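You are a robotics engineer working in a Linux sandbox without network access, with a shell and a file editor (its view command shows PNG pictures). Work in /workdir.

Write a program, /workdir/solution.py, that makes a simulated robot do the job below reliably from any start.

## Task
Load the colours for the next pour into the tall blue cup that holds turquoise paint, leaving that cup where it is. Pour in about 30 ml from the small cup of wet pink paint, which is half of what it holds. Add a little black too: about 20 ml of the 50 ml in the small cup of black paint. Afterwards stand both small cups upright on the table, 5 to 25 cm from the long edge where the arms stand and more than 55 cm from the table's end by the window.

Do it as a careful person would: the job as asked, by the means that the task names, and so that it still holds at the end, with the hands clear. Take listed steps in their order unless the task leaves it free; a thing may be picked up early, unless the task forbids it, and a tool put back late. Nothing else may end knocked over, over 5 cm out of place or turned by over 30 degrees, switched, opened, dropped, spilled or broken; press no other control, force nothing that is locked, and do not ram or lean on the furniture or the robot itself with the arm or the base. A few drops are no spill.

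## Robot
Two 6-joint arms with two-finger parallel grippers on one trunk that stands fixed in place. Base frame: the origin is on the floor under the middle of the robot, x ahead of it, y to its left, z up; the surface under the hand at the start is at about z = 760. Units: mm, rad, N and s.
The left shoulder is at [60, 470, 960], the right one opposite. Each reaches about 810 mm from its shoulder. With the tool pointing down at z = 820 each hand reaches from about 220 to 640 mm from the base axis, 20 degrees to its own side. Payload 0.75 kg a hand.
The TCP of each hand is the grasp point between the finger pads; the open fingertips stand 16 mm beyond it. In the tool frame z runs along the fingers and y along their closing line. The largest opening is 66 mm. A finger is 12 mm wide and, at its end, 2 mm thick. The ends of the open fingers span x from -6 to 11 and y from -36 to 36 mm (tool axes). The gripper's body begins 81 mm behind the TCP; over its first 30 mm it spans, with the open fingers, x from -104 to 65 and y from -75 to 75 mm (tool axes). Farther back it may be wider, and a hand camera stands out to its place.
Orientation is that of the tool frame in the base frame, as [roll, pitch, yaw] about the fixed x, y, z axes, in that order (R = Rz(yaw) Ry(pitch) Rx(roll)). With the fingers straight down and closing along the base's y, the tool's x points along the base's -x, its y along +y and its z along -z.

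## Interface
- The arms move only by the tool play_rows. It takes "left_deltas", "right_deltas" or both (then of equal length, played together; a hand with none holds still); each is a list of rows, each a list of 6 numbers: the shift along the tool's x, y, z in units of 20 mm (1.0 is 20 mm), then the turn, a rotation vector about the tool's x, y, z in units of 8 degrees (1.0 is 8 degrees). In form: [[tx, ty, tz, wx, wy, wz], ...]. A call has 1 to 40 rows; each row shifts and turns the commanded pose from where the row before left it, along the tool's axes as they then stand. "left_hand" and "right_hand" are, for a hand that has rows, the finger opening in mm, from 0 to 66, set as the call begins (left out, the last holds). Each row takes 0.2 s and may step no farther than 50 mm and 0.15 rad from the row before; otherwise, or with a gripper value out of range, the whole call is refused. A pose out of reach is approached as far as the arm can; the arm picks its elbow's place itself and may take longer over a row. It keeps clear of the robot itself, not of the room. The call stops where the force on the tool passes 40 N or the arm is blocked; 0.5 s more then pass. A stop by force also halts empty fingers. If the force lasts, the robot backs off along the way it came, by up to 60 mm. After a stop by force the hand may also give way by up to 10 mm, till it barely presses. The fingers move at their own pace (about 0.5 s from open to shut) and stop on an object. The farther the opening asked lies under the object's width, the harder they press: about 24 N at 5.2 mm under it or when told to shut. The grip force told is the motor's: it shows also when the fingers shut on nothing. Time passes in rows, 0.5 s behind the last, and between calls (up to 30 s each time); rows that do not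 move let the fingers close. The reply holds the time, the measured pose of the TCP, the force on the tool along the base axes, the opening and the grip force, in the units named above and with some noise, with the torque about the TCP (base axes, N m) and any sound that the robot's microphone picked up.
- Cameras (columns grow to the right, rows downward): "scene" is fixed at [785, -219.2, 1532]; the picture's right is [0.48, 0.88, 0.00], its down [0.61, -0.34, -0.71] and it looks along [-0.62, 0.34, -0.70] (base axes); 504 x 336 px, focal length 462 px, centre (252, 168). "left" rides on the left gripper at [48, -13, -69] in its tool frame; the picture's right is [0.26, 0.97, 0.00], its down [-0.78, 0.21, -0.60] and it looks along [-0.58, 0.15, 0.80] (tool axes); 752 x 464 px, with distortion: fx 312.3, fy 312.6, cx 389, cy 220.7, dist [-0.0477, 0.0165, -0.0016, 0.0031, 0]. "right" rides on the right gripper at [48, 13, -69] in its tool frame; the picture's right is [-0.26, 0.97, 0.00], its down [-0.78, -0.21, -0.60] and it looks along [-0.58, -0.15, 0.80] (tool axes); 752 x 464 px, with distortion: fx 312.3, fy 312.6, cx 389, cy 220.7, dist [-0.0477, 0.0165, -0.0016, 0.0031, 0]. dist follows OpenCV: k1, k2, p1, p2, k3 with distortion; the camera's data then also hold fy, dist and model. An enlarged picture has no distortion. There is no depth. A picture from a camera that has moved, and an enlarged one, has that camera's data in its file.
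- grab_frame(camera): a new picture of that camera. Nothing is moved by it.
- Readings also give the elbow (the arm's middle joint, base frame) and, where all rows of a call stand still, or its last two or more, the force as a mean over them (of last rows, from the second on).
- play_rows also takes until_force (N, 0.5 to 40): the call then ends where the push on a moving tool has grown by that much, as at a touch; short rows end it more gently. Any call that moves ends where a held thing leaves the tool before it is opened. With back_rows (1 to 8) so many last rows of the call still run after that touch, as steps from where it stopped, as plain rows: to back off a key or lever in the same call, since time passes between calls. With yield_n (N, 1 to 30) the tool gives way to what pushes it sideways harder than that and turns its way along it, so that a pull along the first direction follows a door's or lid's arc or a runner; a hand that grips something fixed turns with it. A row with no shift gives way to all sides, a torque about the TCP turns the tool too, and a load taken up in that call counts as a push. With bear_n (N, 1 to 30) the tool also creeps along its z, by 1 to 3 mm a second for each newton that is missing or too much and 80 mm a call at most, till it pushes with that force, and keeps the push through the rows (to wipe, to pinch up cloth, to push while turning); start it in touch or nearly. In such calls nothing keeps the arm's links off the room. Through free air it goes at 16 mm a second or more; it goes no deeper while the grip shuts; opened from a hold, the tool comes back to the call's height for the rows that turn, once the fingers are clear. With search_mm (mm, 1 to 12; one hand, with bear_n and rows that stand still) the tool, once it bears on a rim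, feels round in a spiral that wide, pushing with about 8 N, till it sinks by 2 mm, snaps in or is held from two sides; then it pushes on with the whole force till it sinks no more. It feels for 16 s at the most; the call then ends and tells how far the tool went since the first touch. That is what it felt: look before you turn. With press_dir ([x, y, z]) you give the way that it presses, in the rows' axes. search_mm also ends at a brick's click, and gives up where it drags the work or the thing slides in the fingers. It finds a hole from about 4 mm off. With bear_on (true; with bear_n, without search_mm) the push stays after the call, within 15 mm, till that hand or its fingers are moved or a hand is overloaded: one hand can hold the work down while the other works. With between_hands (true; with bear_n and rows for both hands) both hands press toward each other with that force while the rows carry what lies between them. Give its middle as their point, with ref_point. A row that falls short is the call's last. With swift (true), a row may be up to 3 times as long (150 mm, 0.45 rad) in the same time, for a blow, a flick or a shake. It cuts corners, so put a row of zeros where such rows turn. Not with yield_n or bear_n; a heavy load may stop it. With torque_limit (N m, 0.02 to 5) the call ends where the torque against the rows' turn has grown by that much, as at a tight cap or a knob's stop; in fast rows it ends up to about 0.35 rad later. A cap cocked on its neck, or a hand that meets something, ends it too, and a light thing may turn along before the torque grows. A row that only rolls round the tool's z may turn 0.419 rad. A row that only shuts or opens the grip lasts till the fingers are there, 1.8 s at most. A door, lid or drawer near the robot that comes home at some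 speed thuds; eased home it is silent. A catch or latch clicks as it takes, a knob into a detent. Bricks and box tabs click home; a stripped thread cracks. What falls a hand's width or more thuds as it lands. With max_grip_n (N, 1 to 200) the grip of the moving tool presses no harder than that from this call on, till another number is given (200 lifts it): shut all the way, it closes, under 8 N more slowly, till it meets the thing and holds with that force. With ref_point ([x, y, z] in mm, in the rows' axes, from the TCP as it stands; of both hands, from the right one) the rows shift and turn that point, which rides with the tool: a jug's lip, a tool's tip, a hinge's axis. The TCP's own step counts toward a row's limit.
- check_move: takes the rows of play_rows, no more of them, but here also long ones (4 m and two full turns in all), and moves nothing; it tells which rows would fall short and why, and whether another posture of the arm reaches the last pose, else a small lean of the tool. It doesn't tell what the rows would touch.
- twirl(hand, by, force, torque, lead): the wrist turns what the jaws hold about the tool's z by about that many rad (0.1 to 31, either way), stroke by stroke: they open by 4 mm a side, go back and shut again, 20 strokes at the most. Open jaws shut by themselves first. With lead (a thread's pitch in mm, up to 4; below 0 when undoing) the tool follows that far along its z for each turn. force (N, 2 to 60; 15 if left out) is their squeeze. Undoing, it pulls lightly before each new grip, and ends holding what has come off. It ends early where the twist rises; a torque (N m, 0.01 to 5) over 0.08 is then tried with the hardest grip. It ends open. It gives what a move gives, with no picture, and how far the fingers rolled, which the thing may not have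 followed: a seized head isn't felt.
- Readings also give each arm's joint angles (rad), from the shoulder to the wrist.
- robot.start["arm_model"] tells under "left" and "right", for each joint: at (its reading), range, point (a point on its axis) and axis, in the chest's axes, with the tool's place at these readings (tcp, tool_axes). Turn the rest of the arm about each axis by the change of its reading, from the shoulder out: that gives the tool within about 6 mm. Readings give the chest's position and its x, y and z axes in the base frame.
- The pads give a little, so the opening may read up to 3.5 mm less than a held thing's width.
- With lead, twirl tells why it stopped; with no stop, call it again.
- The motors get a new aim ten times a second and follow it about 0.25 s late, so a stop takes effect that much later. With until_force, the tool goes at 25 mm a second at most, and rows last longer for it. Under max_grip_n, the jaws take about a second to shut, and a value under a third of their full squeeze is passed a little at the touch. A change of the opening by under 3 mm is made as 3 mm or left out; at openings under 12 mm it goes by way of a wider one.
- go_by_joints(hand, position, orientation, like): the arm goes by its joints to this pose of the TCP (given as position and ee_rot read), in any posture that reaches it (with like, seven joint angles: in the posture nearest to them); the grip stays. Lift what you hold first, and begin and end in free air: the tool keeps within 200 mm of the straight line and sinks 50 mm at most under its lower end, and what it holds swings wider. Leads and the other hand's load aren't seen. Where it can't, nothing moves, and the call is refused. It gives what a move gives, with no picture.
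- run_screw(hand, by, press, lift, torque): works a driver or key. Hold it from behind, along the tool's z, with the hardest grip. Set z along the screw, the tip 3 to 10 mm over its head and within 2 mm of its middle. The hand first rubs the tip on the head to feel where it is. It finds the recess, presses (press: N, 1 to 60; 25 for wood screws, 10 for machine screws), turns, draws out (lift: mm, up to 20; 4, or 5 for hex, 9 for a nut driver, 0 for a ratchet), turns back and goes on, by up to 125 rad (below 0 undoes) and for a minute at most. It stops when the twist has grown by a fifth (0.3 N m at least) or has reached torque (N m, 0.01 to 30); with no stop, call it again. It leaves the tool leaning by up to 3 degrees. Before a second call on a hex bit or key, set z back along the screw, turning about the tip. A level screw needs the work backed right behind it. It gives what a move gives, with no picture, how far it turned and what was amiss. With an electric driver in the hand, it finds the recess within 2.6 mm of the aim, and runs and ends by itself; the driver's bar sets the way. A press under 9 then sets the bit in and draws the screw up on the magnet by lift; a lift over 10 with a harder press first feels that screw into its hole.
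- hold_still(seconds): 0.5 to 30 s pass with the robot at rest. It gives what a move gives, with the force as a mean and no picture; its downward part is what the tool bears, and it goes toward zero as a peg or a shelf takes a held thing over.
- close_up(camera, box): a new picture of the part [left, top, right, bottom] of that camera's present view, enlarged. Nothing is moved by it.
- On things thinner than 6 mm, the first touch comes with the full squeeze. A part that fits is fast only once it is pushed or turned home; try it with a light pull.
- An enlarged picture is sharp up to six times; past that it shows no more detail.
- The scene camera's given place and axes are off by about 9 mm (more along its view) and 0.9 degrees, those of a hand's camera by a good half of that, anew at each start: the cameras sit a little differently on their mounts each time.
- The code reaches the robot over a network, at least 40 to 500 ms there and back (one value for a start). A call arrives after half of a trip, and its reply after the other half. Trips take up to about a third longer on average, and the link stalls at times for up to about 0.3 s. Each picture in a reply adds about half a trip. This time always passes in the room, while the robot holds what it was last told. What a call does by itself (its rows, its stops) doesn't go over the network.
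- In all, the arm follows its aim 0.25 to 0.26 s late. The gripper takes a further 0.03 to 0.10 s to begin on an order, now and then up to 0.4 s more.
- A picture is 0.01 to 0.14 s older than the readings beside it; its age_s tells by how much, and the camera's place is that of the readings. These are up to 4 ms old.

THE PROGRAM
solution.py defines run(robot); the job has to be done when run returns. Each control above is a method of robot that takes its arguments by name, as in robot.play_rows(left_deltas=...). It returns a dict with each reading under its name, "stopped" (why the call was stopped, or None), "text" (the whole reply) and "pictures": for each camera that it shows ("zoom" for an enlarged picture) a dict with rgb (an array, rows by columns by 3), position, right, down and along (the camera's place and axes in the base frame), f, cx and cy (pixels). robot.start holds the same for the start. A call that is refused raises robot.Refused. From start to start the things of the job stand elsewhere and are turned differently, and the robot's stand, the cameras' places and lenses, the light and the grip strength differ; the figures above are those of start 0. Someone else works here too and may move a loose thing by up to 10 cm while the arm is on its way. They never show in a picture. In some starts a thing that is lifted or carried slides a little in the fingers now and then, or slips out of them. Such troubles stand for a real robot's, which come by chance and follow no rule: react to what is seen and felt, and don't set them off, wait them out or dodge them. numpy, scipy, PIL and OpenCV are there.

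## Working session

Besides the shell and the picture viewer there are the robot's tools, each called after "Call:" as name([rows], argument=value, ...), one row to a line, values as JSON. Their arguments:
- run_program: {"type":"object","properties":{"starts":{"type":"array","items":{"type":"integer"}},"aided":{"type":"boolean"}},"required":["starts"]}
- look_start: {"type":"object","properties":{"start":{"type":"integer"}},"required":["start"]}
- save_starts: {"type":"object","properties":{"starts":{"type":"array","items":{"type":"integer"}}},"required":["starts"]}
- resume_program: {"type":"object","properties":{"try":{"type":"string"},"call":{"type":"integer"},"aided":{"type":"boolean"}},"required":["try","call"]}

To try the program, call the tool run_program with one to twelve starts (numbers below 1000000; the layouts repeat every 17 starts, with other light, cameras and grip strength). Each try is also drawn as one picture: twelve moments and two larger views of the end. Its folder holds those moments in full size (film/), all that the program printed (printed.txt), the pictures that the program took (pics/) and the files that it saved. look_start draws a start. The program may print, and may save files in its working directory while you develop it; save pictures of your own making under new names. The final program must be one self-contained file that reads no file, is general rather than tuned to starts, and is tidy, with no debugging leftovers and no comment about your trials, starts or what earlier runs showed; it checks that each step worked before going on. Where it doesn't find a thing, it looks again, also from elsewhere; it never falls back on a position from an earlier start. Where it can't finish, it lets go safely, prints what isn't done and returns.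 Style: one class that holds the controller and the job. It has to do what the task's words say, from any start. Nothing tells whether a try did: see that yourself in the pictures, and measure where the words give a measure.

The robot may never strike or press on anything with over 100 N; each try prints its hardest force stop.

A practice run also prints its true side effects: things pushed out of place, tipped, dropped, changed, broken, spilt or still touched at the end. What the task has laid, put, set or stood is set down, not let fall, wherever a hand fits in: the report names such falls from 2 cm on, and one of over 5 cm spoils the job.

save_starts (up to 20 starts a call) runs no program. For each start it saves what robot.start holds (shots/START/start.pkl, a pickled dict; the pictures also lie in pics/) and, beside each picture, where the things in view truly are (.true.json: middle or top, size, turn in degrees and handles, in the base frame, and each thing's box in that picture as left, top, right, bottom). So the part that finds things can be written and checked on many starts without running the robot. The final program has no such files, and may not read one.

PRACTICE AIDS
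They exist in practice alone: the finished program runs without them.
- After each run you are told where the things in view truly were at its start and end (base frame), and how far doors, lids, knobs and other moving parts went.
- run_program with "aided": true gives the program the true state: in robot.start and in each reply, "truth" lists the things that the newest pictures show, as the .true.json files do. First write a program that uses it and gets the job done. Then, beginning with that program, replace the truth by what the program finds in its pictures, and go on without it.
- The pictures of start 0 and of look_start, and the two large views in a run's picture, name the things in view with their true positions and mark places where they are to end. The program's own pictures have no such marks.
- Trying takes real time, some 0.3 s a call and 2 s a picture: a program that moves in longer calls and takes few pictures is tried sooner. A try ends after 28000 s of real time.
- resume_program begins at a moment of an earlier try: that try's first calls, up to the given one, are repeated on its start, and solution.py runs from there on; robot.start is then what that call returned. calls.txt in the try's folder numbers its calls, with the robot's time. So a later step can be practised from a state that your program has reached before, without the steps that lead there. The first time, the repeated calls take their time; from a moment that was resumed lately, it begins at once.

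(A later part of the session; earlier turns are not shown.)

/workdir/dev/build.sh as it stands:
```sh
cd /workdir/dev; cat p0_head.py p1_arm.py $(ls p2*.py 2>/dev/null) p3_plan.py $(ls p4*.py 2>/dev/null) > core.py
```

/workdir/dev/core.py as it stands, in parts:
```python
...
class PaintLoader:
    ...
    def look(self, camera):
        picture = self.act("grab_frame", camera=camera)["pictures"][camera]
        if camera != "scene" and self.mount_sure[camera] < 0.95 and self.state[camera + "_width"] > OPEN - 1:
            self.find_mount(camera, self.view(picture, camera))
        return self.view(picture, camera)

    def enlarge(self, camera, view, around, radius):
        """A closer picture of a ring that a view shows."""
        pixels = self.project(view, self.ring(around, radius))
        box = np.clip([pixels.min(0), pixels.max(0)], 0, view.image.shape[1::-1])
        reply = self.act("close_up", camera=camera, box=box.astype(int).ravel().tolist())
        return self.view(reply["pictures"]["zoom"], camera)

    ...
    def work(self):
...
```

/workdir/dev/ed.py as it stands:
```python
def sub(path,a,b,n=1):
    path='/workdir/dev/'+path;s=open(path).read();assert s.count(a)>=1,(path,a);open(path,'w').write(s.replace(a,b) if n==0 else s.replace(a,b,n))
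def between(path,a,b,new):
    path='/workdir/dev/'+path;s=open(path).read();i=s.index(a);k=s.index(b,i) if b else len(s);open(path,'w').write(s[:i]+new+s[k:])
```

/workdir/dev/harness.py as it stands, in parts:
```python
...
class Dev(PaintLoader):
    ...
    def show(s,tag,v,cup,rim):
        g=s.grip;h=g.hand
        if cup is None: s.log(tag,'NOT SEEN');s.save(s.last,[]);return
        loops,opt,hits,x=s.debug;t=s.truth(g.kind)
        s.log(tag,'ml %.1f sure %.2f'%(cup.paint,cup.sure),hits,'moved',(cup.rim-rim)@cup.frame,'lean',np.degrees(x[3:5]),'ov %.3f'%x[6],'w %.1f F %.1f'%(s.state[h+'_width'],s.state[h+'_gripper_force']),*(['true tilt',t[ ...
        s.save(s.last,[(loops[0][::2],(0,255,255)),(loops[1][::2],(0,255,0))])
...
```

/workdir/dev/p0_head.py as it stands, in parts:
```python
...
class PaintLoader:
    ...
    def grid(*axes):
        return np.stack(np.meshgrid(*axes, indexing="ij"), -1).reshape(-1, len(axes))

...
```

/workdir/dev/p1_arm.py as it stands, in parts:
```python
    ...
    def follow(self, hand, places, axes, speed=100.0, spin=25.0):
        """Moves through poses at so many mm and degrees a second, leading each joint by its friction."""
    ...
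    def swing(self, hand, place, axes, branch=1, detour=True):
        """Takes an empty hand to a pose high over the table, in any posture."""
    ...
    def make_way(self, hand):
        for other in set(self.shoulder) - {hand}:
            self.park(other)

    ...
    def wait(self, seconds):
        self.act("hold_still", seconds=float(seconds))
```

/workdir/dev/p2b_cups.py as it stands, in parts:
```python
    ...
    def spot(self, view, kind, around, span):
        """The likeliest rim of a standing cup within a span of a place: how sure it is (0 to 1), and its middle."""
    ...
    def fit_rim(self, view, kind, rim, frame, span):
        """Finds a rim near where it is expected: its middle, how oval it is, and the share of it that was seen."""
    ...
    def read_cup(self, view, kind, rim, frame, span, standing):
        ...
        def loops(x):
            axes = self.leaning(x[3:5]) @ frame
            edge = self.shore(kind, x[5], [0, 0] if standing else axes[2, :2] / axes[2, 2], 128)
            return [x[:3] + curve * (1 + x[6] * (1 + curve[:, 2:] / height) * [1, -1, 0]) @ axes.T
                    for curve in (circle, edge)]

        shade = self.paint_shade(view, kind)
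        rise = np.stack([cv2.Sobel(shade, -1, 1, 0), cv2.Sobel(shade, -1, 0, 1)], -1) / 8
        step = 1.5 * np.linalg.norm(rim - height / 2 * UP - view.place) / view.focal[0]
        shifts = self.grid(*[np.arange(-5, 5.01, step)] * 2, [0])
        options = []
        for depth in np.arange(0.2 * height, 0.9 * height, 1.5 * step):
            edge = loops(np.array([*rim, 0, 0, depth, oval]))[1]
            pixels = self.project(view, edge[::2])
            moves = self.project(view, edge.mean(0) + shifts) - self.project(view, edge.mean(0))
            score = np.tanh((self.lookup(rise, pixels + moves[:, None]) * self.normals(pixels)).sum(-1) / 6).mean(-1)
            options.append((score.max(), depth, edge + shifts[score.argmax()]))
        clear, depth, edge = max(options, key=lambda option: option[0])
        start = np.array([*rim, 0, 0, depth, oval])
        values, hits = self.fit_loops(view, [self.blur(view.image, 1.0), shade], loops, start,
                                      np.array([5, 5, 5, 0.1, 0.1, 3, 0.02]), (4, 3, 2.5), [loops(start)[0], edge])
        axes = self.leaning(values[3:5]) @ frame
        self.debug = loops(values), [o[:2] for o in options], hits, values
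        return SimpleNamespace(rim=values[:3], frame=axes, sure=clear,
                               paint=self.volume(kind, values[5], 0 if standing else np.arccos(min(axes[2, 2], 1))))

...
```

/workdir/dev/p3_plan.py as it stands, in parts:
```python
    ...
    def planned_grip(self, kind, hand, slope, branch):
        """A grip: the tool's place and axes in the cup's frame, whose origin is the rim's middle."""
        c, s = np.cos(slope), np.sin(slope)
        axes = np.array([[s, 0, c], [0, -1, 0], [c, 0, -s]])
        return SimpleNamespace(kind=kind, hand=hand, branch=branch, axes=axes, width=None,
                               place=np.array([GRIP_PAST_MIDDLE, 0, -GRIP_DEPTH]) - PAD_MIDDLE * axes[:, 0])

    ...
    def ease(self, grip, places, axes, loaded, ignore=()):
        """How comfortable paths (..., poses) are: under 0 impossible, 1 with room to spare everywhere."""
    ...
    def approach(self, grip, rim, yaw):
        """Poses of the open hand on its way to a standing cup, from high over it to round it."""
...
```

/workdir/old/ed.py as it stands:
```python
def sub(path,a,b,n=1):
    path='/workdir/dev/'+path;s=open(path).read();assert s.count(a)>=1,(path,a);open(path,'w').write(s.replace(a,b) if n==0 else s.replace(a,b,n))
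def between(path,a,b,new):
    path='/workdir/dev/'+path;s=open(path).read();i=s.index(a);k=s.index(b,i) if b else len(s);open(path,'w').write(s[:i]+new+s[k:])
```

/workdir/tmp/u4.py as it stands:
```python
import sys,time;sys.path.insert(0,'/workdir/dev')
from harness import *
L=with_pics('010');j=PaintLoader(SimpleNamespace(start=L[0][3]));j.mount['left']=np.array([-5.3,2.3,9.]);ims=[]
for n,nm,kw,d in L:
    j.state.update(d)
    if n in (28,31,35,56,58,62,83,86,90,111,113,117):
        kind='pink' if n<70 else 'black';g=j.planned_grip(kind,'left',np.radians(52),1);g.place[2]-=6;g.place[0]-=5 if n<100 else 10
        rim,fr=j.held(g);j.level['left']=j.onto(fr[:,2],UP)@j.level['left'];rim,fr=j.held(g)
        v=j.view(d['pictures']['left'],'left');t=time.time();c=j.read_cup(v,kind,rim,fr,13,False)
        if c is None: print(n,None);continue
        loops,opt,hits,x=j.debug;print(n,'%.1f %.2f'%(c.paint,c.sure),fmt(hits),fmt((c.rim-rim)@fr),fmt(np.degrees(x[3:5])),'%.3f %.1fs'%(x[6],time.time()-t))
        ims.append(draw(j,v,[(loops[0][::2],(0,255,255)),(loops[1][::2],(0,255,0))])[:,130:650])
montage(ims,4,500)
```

View /workdir/tmp/a.png

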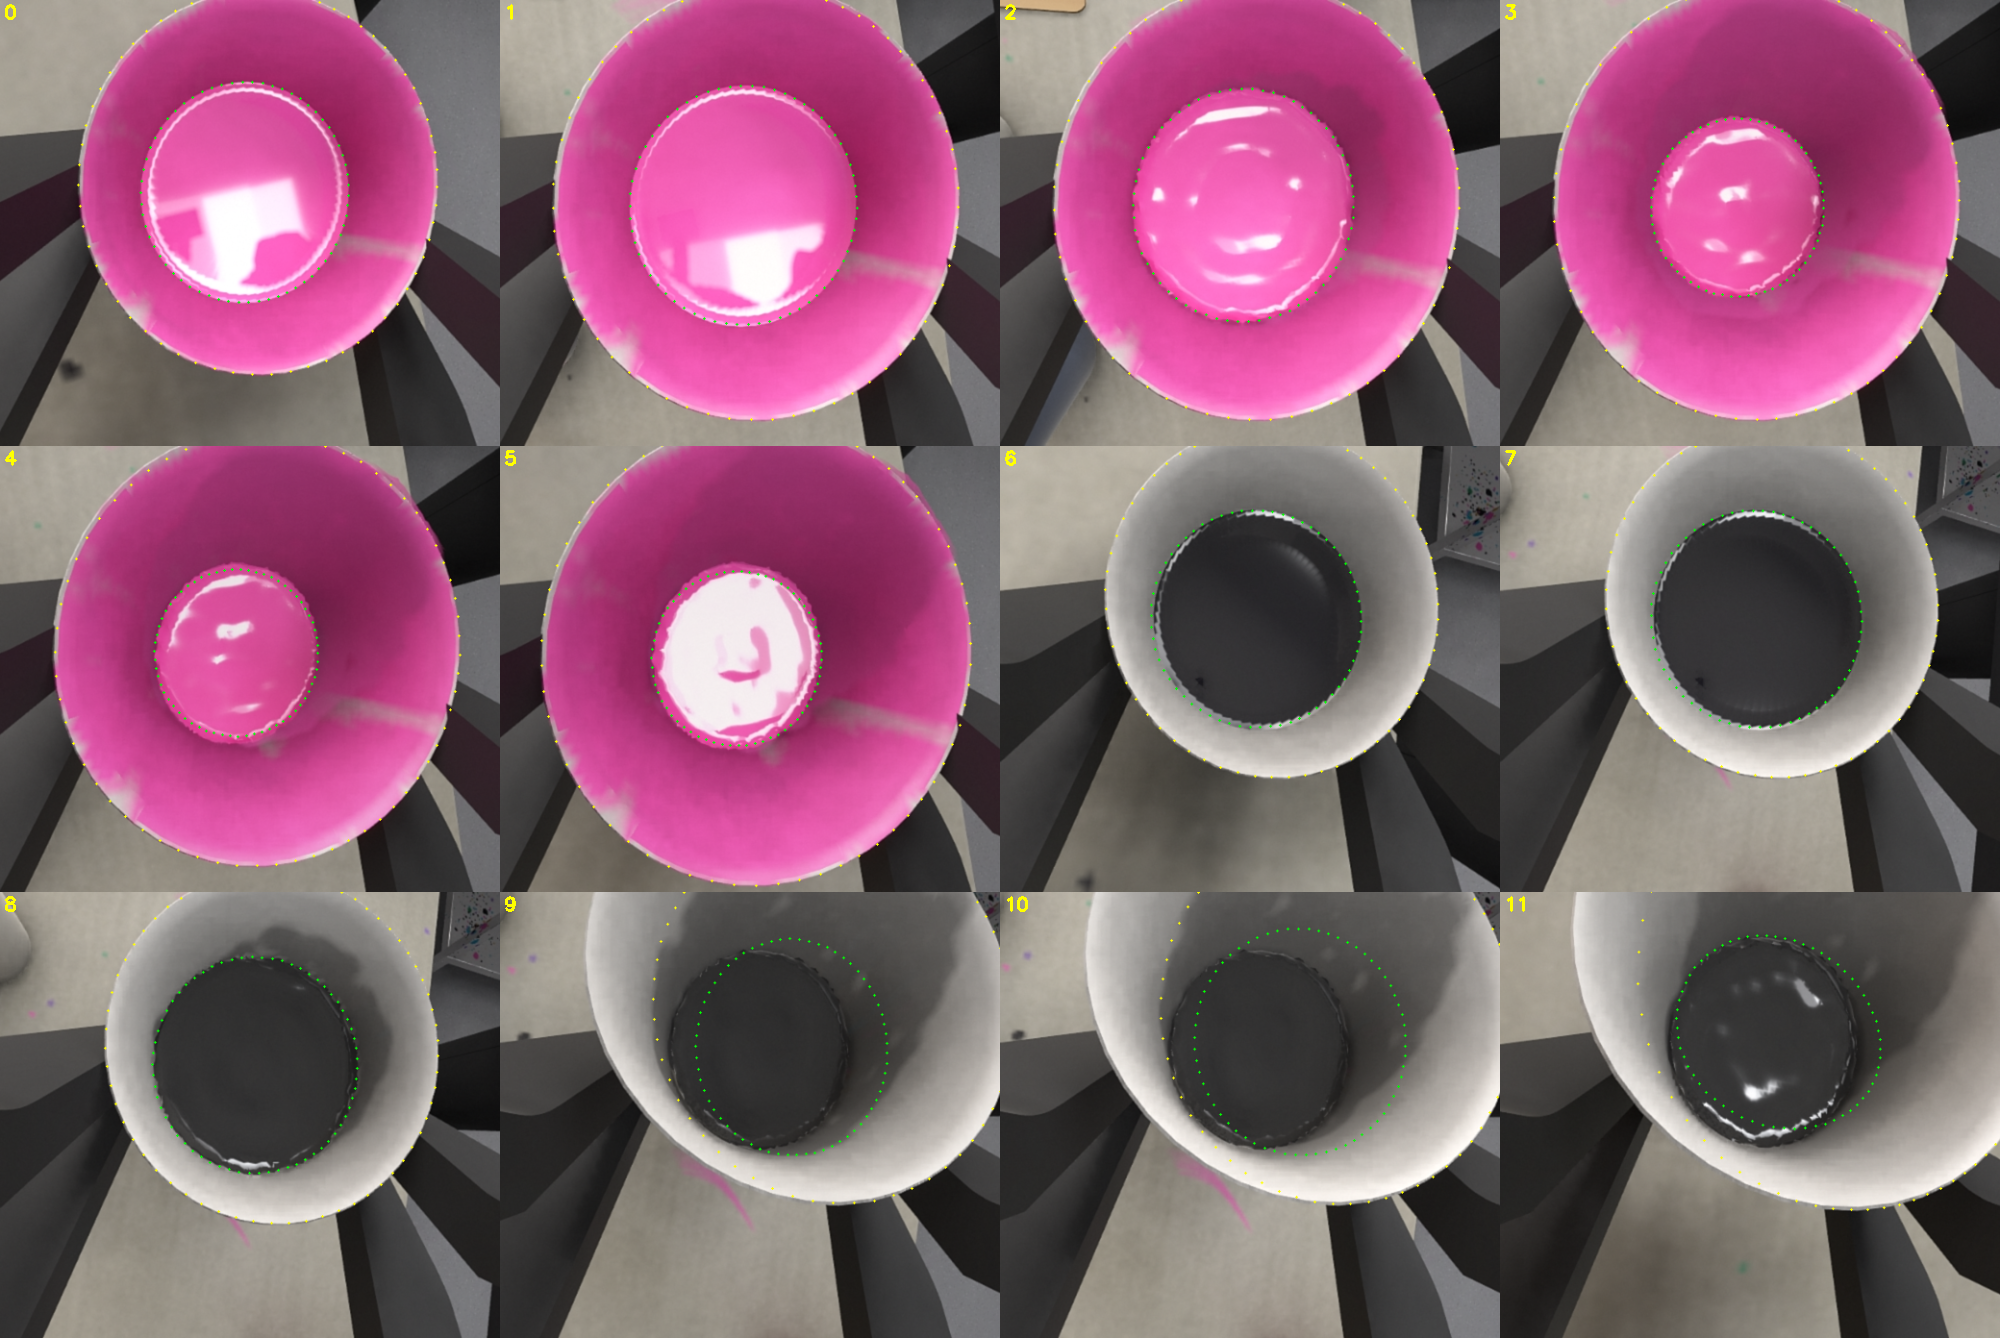

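```bash
cd /workdir/dev; python - <<'E'
from ed import *
sub('p2b_cups.py','''            return [x[:3] + curve * (1 + x[6] * (1 + curve[:, 2:] / height) * [1, -1, 0]) @ axes.T
                    for curve in (circle, edge)]''','''            return [x[:3] + curve * [1 + squeeze, 1 - squeeze, 1] @ axes.T for curve, squeeze in zip((circle, edge), x[6:])]''')
sub('p2b_cups.py','''        for depth in np.arange(0.2 * height, 0.9 * height, 1.5 * step):
            edge = loops(np.array([*rim, 0, 0, depth, oval]))[1]''','''        for depth, squeeze in self.grid(np.arange(0.2 * height, 0.9 * height, 1.5 * step), [0] if standing else [0, 0.025, 0.05, 0.075]):
            edge = loops(np.array([*rim, 0, 0, depth, oval, squeeze]))[1]''')
sub('p2b_cups.py','''options.append((score.max(), depth, edge + shifts[score.argmax()]))
        clear, depth, edge =''','''options.append((score.max(), depth, squeeze, edge + shifts[score.argmax()]))
        clear, depth, squeeze, edge =''')
sub('p2b_cups.py','start = np.array([*rim, 0, 0, depth, oval])','start = np.array([*rim, 0, 0, depth, oval, squeeze])')
sub('p2b_cups.py','3, 0.02]), (4, 3, 2.5)','3, 0.02, 0.02]), (4, 3, 2.5)')
sub('harness.py',"'ov %.3f'%x[6]","'ov %.3f %.3f'%(x[6],x[7])")
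open('harness.py','a').write('''    def gauge(s,tag):
        """close pictures into the blue cup"""
        best=None;yaws=np.radians(np.arange(-180,180,10.))
        for h in s.shoulder:
            g=s.planned_grip('blue',h,np.radians(55),1);P,A=s.approach(g,s.rims['blue'],yaws);P=P[:,[0,2]];A=A[:,[0,2]];P[:,0,2]-=60;P[:,1,2]+=8
            e=s.ease(g,P,A,False);i=e.argmax()
            if best is None or e[i]>best[0]: best=(e[i],h,P[i],A[i])
        e,h,P,A=best
        if e<=0: return
        s.make_way(h);s.swing(h,P[0],A[0]);s.follow(h,P[1],A[1],speed=60);v=s.look(h)
        rim=s.spot(v,'blue',s.rims['blue'],120)[1];rim=s.fit_rim(v,'blue',rim,np.eye(3),10)[0];z=s.enlarge(h,v,rim,52)
        pickle.dump((tag,z,rim),open('blue.pkl','ab'));s.follow(h,P[0],A[0])
    def load(s,kind):
        if GAUGE and kind=='pink': s.gauge('before')
        super().load(kind)
        if GAUGE: s.wait(8);s.gauge(kind)
GAUGE=True
''')
E
sh build.sh; cd ..; python tmp/u4.py; cat > solution.py <<'E'
import sys;sys.path.insert(0,'/workdir/dev')
import harness,core
def run(robot):
    core.FIXED=False
    harness.Dev(robot).work()
E
```

```text
28 59.1 0.81 [0.98 1.  ] [-2.  -0.1 -3.2] [ 1.96 -0.9 ] 0.028 1.0s
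31 56.3 0.79 [0.98 1.  ] [-6.4 -3.5  3.1] [-4.4 -9.9] -0.010 1.1s
35 56.6 0.77 [0.91 0.98] [-5.   1.8  1.7] [4.4 1.9] 0.038 1.0s
56 30.5 0.80 [0.94 1.  ] [-6.1 -0.4  2.2] [-0.41 -1.79] 0.024 1.2s
58 29.2 0.85 [0.9 1. ] [-7.  -0.8  1.9] [-1.55 -1.75] 0.018 1.0s
62 29.2 0.89 [0.9 1. ] [-7.  -0.3  4.7] [-0.57 -1.45] 0.026 1.0s
83 49.0 0.79 [0.94 0.73] [ 1.6 -1.6 -2.1] [ 0.2 -2.6] 0.003 0.9s
86 49.1 0.83 [0.93 0.75] [ 1.5 -1.6 -2.3] [ 0.  -2.9] 0.002 0.9s
90 46.9 0.80 [0.96 0.88] [ 3.1  0.1 -1.6] [5.7 1.1] 0.030 0.9s
111 37.1 0.47 [0.82 0.22] [ 4.2 -6.3  4.3] [3.9 2.9] 0.034 1.1s
113 41.6 0.42 [0.91 0.24] [ 2.5 -8.   3.4] [-1.11  0.31] 0.009 0.9s
117 31.6 0.48 [0.72 0.18] [ 3.6 -7.3  9.2] [ 0.5 -2.9] -0.013 1.1s
```

Call:
run_program(starts=[0,1,3,6], aided=true)

```text
start 0: the program ran to its end; ended at 307 s after 167 calls; force stops 0; side effects: none; picture: runs/011_start0/film.png
truly, at the start (base frame, mm): used cup with dried pink paint middle [337.0, 358.0, 790.0], turned -115.0 degrees; blue rinsing cup middle [447.0, 109.0, 815.0], turned 21.0 degrees; table front edge top [405.0, 500.0, 760.0], turned -90.0 degrees; small paint cup middle [337.0, -91.0, 788.0], turned -13.0 degrees; black paint bottle nozzle cap middle [627.0, 200.0, 978.0], turned -105.0 degrees; black paint bottle middle [627.0, 200.0, 864.0], turned -105.0 degrees
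truly, at the end (base frame, mm): used cup with dried pink paint middle [364.0, 362.0, 790.0], turned -122.0 degrees; blue rinsing cup middle [447.0, 109.0, 815.0], turned 21.0 degrees; table front edge top [405.0, 500.0, 760.0], turned -90.0 degrees; small paint cup middle [461.0, 468.0, 788.0], turned -9.0 degrees; microfibre cloth middle [401.0, -431.0, 762.0], its own corners [[245.0, -262.0, 740.0], [246.0, -585.0, 737.0], [556.0, -593.0, 763.0], [558.0, -270.0, 765.0]], 100% lying open
2.1 2.1 0.4] lean [8.7 5.2] ov 0.042 0.018 w 44.5 F 8.0 true tilt 5 err [5.1 2.7 8.6]
113 197.3 round black poured 12.46 extra -2.00
115 201.1 arc 0.25 0.28
115 201.1 blue [-0.2 -0.6 -2.7] err [8.  8.5 5. ]
117 203.6 held ml 36.6 sure 0.62 [0.9  0.85] moved [ 0.6  -0.15  0.72] lean [0.51 0.45] ov 0.050 0.023 w 44.5 F 8.3 true tilt 9 err [ 5.4  3.5 10.3]
118 208.2 lip err [-0.14  0.76 -0.58]
119 208.2 before [ 0.2  2.4 -0.5] 0.92
122 213.6 tilt 55.1 read 55.2 true 45 pos [ 1.07 -0.98 -0.72] off blue [-8.8 -6.9 -2.4]
125 219.0 held ml 37.0 sure 0.64 [0.91 0.79] moved [-1.88 -1.15 -1.03] lean [-4.7 -1.6] ov 0.024 0.022 w 44.5 F 8.2 true tilt 10 err [6.8 2.4 8.5]
125 219.0 round black poured 11.62 extra 3.00
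127 222.6 arc 0.31 0.31
127 222.6 blue [-0.01 -0.23 -0.2 ] err [7.9 8.3 4.8]
129 225.1 held ml 37.0 sure 0.77 [0.91 0.93] moved [0.29 0.35 0.45] lean [-2.6 -0.9] ov 0.030 0.018 w 44.5 F 8.2 true tilt 10 err [6.1 4.  8.9]
130 229.9 lip err [ 0.65  0.97 -0.78]
131 229.9 before [ 0.47  1.54 -1.5 ] 0.86
134 235.4 tilt 60.1 read 60.0 true 50 pos [ 0.36 -1.28  0.15] off blue [-8.6 -5.  -1.7]
137 241.1 held ml 33.4 sure 0.66 [0.89 0.84] moved [-0.01 -0.16 -0.24] lean [-3.4 -1.8] ov 0.029 0.022 w 44.5 F 8.5 true tilt 9 err [6.5 3.5 8.4]
137 241.1 round black poured 15.22 extra 8.00
139 244.8 arc 0.28 0.28
139 244.8 blue [ 0.15  0.31 -0.17] err [8.1 8.6 4.6]
141 247.3 held ml 32.9 sure 0.70 [0.88 0.89] moved [0.59 0.78 0.03] lean [-1.51 -1.05] ov 0.035 0.022 w 44.5 F 7.9 true tilt 9 err [6.2 4.  9.3]
142 252.4 lip err [ 0.68  0.47 -1.18]
143 252.4 before [-0.02 -0.67 -0.16] 0.98
146 257.5 tilt 63.0 read 62.9 true 53 pos [ 0.88 -0.38 -0.28] off blue [-8.2 -5.7 -2.9]
149 263.2 held ml 29.8 sure 0.71 [0.83 0.91] moved [-0.65 -0.63  0.12] lean [-3.4 -1.2] ov 0.030 0.020 w 44.5 F 8.3 true tilt 9 err [6.8 2.9 8.6]
149 263.2 round black poured 18.77 extra 10.96
149 263.2 place 2.10 [1120.  195.] -85.06
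152 271.5 held ml 29.6 sure 0.59 [0.97 0.86] moved [-2.7  0.   5.5] lean [-1.4  -0.53] ov 0.038 0.024 w 43.0 F 9.1 true tilt 8 err [6.6 2.3 7.1]
153 276.7 down [ 4.3 -1.5  0.5] [-14.0, -4.7, 17.8] 42.80
157 282.3 standing ml 34.6 sure 0.84 [0.93 1.  ] moved [ 3.8  0.6 -1.8] lean [11.6 -0.6] ov 0.033 0.001 w 65.7 F 0.1 true tilt 0 err [9.7 3.7 2. ]
167 306.7 scene blue 0.93 [1.43 1.43 0.  ]
167 306.7 scene pink 0.96 [-7.1  6.1  0. ]
167 306.7 scene black 0.90 [-8. 18.  0.]
{'pink': np.float64(29.247394001807272), 'black': np.float64(18.768327991677864)} [np.True_, np.True_]

start 1: the program ran to its end; ended at 313 s after 195 calls; force stops 0; side effects: none; picture: runs/011_start1/film.png
truly, at the start (base frame, mm): used cup with dried pink paint middle [377.0, 145.0, 790.0], turned 150.0 degrees; blue rinsing cup middle [505.0, 43.0, 815.0], turned -48.0 degrees; table front edge top [405.0, 400.0, 760.0], turned -90.0 degrees; small paint cup middle [399.0, -89.0, 788.0], turned 147.0 degrees; black paint bottle nozzle cap middle [674.0, 100.0, 978.0], turned -105.0 degrees
truly, at the end (base frame, mm): used cup with dried pink paint middle [406.0, 137.0, 790.0], turned -178.0 degrees; blue rinsing cup middle [505.0, 43.0, 815.0], turned -48.0 degrees; small paint cup middle [399.0, -89.0, 788.0], turned 147.0 degrees; black paint bottle nozzle cap middle [674.0, 100.0, 978.0], turned -105.0 degrees; black paint bottle middle [674.0, 100.0, 864.0], turned -105.0 degrees; microfibre cloth middle [401.0, -531.0, 762.0], its own corners [[245.0, -362.0, 740.0], [245.0, -685.0, 737.0], [556.0, -693.0, 763.0], [558.0, -370.0, 765.0]], 100% lying open; white mixing cup middle [650.0, -60.0, 808.0], turned -90.0 degrees
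028 0.006 w 52.0 F 8.2 true tilt 4 err [-2.9 -0.6 -2.8]
145 226.5 scene blue 0.95 [1.43 1.43 0.  ]
145 226.5 scene black 1.02 [-10.  -2.   0.]
145 226.5 pour plan 1.12 [-90.4 -90.  -45. ]
148 232.8 arc 0.03 0.06
148 232.8 blue None
Trying again, as the blue cup isn't under the hand.
150 237.0 place 2.40 [880. 135.] -90.29
153 242.3 held ml 55.4 sure 0.75 [0.84 0.98] moved [-0.1 -0.1  2.4] lean [ 0.28 -0.39] ov 0.030 0.011 w 51.1 F 8.0 true tilt 8 err [-4.6 -0.1 -2.9]
154 246.6 down [ 5.3 -0.8  4.7] [-18.8, 12.9, 28.3] 51.10
158 252.8 standing ml 55.3 sure 0.75 [0.98 0.83] moved [ 1.9  1.  -6.8] lean [1.29 0.51] ov -0.021 -0.010 w 66.0 F 0.2 true tilt 0 err [-3.2  3.6 -5.3]
161 257.3 scene blue 0.95 [1.43 1.43 0.  ]
161 257.3 scene pink 0.97 [ -0.5 -18.2   0. ]
161 257.3 scene black 0.87 [-10.  -6.   0.]
161 257.3 plan pink left 1 [-90. -85. -45.]
163 259.3 high 0.96 [-1.64  0.57  0.  ]
165 261.6 low 0.96 [-1.57 -1.57  0.  ]
167 264.4 standing ml 52.2 sure 0.72 [0.98 0.98] moved [ 0.8  2.  -2.6] lean [-4.   2.3] ov -0.013 -0.022 w 66.0 F 0.1 true tilt 0 err [-2.6 -1.8 -2.2]
170 269.0 at cup [1.5 5.5 0.5] 0.90
172 270.6 at cup [ 1.6 -1.7 -2.4] 0.91
173 270.6 open ml 57.7 sure 0.78 [0.91 0.98] moved [0.85 0.02 0.14] lean [3.  0.1] ov -0.008 -0.004 w 66.0 F 0.0 true tilt 0 err [-2.5 -1.1 -2.1]
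174 274.6 shut 51.00 8.40
175 274.6 held ml 54.9 sure 0.75 [0.92 0.96] moved [4.6 4.4 1.1] lean [11.1  3.2] ov 0.044 0.009 w 51.0 F 8.4 true tilt 0 err [-3.7  0.2 -2.7]
177 277.1 held ml 56.5 sure 0.77 [0.84 1.  ] moved [-4.3 -2.4 -0.5] lean [-11.5  -6.2] ov -0.001 0.015 w 51.0 F 8.1 true tilt 12 err [-4.1 -2.1 -4.1]
179 281.4 held ml 55.7 sure 0.66 [0.78 0.8 ] moved [-2.7 -4.8 -0.7] lean [ 0.  -9.9] ov -0.060 0.037 w 51.2 F 9.2 true tilt 10 err [ 0.  -2.8 -3.3]
180 281.4 scene blue 0.95 [1.43 1.43 0.  ]
180 281.4 scene black 1.03 [-10.  -2.   0.]
180 281.4 pour plan 0.86 [-90.1 -60.  120. ]
183 289.1 arc 0.10 0.24
183 289.1 blue None
Trying again, as the blue cup isn't under the hand.
Giving up, as the pink cup gave trouble too often.
185 293.0 place 2.38 [880. 135.] -75.07
188 298.5 held ml 53.1 sure 0.46 [0.91 1.  ] moved [5.9 6.3 1.4] lean [12.  18.8] ov 0.038 0.011 w 51.2 F 9.1 true tilt 18 err [-3.1 -0.8 -2. ]
189 302.7 down [ 3.5 -1.3  0.5] [-13.0, 10.9, 25.6] 51.10
193 308.9 standing ml 52.5 sure 0.67 [0.98 0.97] moved [-5.6  0.1 -2.9] lean [-2.1 -0.5] ov -0.021 -0.030 w 66.0 F 0.2 true tilt 0 err [-3.1  0.5 -4.4]
{'pink': 0.0, 'black': 0.0} [np.True_, np.True_]

start 3: the program crashed; ended at 465 s after 234 calls; force stops 5, the hardest at 40 N; side effects: small cup is still touched; picture: runs/011_start3/film.png
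truly, at the start (base frame, mm): used cup with dried pink paint middle [480.0, 265.0, 790.0], turned 0.0 degrees; blue rinsing cup middle [444.0, 142.0, 815.0], turned -54.0 degrees; table front edge top [405.0, 500.0, 760.0], turned -90.0 degrees; small paint cup middle [312.0, -60.0, 788.0], turned 130.0 degrees; black paint bottle nozzle cap middle [609.0, 200.0, 978.0], turned -105.0 degrees; black paint bottle middle [609.0, 200.0, 864.0], turned -105.0 degrees
truly, at the end (base frame, mm): used cup with dried pink paint middle [473.0, 303.0, 790.0], turned -4.0 degrees; blue rinsing cup middle [444.0, 142.0, 815.0], turned -54.0 degrees; small paint cup middle [388.0, 411.0, 802.0], turned 137.0 degrees; black paint bottle middle [609.0, 200.0, 864.0], turned -105.0 degrees; black paint bottle nozzle cap middle [609.0, 200.0, 978.0], turned -105.0 degrees; microfibre cloth middle [401.0, -431.0, 762.0], its own corners [[245.0, -262.0, 740.0], [246.0, -585.0, 737.0], [556.0, -593.0, 763.0], [558.0, -270.0, 765.0]], 100% lying open
ce on the tool passed its limit at 40 N (the readings are from after the stop); the commanded pose is now the measured one.
225 444.1 place 2.40 [1020.  105.] -93.10
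228 448.4 held ml 26.5 sure 0.82 [0.87 0.99] moved [ 3.5 -0.7 -1.6] lean [2.  6.1] ov 0.032 0.024 w 46.0 F 8.9 true tilt 14 err [-8.7 -3.5 -3.9]
Trying again, as the left hand didn't get there: stopped in row 15 (left hand): the force on the tool passed its limit at 40 N (the readings are from after the stop); the commanded pose is now the measured one.
Giving up, as the black cup gave trouble too often.
230 456.9 place 2.40 [1020.  105.] -91.41
233 461.1 held ml 26.1 sure 0.80 [0.87 0.98] moved [ 2.8  0.5 -0.4] lean [ 3.9 -0.5] ov 0.013 0.037 w 46.0 F 8.7 true tilt 14 err [-8.1 -6.3 -4.4]
Traceback (most recent call last):
  File "/workdir/dev/core.py", line 1185, in work
    self.load(kind)
    ~~~~~~~~~^^^^^^
  File "/workdir/dev/harness.py", line 87, in load
    super().load(kind)
    ~~~~~~~~~~~~^^^^^^
  File "/workdir/dev/core.py", line 1178, in load
    raise self.Trouble(f"the {kind} cup gave trouble too often")
core.PaintLoader.Trouble: the black cup gave trouble too often

During handling of the above exception, another exception occurred:

Traceback (most recent call last):
  File "solution.py", line 5, in run
    harness.Dev(robot).work()
    ~~~~~~~~~~~~~~~~~~~~~~~^^
  File "/workdir/dev/core.py", line 1191, in work
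    self.recover()
    ~~~~~~~~~~~~^^
  File "/workdir/dev/core.py", line 1154, in recover
    self.put_down(grip)
    ~~~~~~~~~~~~~^^^^^^
  File "/workdir/dev/core.py", line 1121, in put_down
    self.follow(hand, *self.holding(grip, rim + np.outer([8 - below, -below], UP), frame), speed=15.0)
    ~~~~~~~~~~~^^^^^^^^^^^^^^^^^^^^^^^^^^^^^^^^^^^^^^^^^^^^^^^^^^^^^^^^^^^^^^^^^^^^^^^^^^^^^^^^^^^^^^^
  File "/workdir/dev/core.py", line 233, in follow
    self.play(hand, rows)
    ~~~~~~~~~^^^^^^^^^^^^
  File "/workdir/dev/core.py", line 202, in play
    raise self.Trouble(f"the {hand} hand didn't get there: {reply['stopped'] or 'out of reach'}")
core.PaintLoader.Trouble: the left hand didn't get there: stopped in row 13 (left hand): the force on the tool passed its limit at 40 N (the readings are from after the stop); the commanded pose is now the measured one

start 6: the program ran to its end; ended at 208 s after 122 calls; force stops 0; side effects: none; picture: runs/011_start6/film.png
truly, at the start (base frame, mm): used cup with dried pink paint middle [473.0, 148.0, 790.0], turned -67.0 degrees; blue rinsing cup middle [532.0, -52.0, 815.0], turned -164.0 degrees; table front edge top [455.0, 350.0, 760.0], turned -90.0 degrees; small paint cup middle [500.0, -189.0, 788.0], turned -162.0 degrees
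truly, at the end (base frame, mm): used cup with dried pink paint middle [488.0, 135.0, 790.0], turned -73.0 degrees; blue rinsing cup middle [532.0, -52.0, 815.0], turned -164.0 degrees; table front edge top [455.0, 350.0, 760.0], turned -90.0 degrees; small paint cup middle [500.0, -189.0, 788.0], turned -162.0 degrees; black paint bottle nozzle cap middle [750.0, 18.0, 978.0], turned -105.0 degrees; black paint bottle middle [750.0, 18.0, 864.0], turned -105.0 degrees; microfibre cloth middle [451.0, -581.0, 762.0], its own corners [[295.0, -412.0, 740.0], [295.0, -735.0, 737.0], [606.0, -743.0, 763.0], [608.0, -420.0, 765.0]], 100% lying open; white mixing cup middle [700.0, -110.0, 808.0], turned -90.0 degrees
9.1 true tilt 2 err [-0.3  2.2 -1. ]
80 125.3 scene blue 0.85 [1.43 1.43 0.  ]
80 125.3 scene black 0.96 [-2.  4.  0.]
80 125.3 pour plan 0.62 [-75.3 -60.  120. ]
83 133.2 arc 0.36 0.38
83 133.2 blue [ 3.1 -6.  11.3] err [-1.7 -2.4  3.7]
85 135.8 held ml 57.5 sure 0.40 [0.93 0.62] moved [ 0.2 -1.2  2.1] lean [1.71 1.35] ov 0.005 0.019 w 49.8 F 9.3 true tilt 5 err [-0.7 -2.7  2.4]
86 140.4 lip err [-0.1  2.  -3.3]
87 140.4 before [-0.72  0.52 -0.56] 0.94
90 147.3 tilt 54.4 read 54.2 true 56 pos [ 1.9  2.6 -5.9] off blue [ 2.2  0.5 -8.6]
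93 153.2 held ml 32.5 sure 0.67 [0.92 0.98] moved [-0.57  0.23 -0.53] lean [1.  2.2] ov 0.007 0.047 w 49.8 F 9.2 true tilt 5 err [-1.6 -3.3  2.4]
93 153.2 round pink poured 26.38 extra -2.00
95 157.3 arc 0.25 0.26
95 157.3 blue [ 0.16 -0.09 -0.38] err [-1.5 -2.5  3.3]
97 160.0 held ml 34.0 sure 0.53 [0.86 0.76] moved [0.28 0.03 0.39] lean [1.4 2.7] ov 0.007 0.050 w 49.8 F 9.4 true tilt 5 err [-0.7 -2.1  1.6]
98 165.7 lip err [ 1.1  1.8 -3. ]
99 165.7 before [-0.45 -0.06  1.85] 0.96
102 171.2 tilt 56.1 read 56.1 true 55 pos [ 0.5  1.9 -3.2] off blue [ -0.1  -2.1 -10. ]
105 177.0 held ml 32.2 sure 0.60 [0.86 0.92] moved [ 1.7 -0.6  4.3] lean [6.1 4.1] ov -0.005 0.048 w 47.7 F 9.3 true tilt 10 err [-2.2 -3.7  1.8]
105 177.0 round pink poured 26.70 extra -0.37
107 181.0 arc 0.03 0.23
107 181.0 blue None
Trying again, as the blue cup isn't under the hand.
109 184.9 place 2.29 [900. 165.] -75.06
112 190.4 held ml 35.9 sure 0.52 [0.91 0.73] moved [0.72 1.08 1.53] lean [3.1 1.2] ov 0.022 0.021 w 47.7 F 9.3 true tilt 1 err [-3.   3.3 -4.6]
113 195.0 down [ 2.5 -0.6 -1.8] [-13.6, 7.5, 12.8] 47.70
117 202.0 standing ml 36.2 sure 0.71 [1.   0.84] moved [ -6.3  -1.4 -11.5] lean [4.1 1.5] ov 0.003 0.025 w 65.7 F 0.1 true tilt 0 err [-3.9  9.4 -4. ]
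120 206.4 scene blue 0.92 [1.43 1.43 0.  ]
120 206.4 scene pink 0.92 [ 1.7 -2.7  0. ]
120 206.4 scene black 0.96 [-2.  4.  0.]
Trying again, as no hand can take the pink cup and pour from it.
121 206.4 scene blue 0.92 [1.43 1.43 0.  ]
121 206.4 scene pink 0.92 [ 1.7 -2.7  0. ]
121 206.4 scene black 0.96 [-2.  4.  0.]
Trying again, as no hand can take the pink cup and pour from it.
122 206.4 scene blue 0.92 [1.43 1.43 0.  ]
122 206.4 scene pink 0.92 [ 1.7 -2.7  0. ]
122 206.4 scene black 0.96 [-2.  4.  0.]
Trying again, as no hand can take the pink cup and pour from it.
Giving up, as the pink cup gave trouble too often.
{'pink': np.float64(26.704089292531187), 'black': 0.0} [np.True_, np.True_]
```

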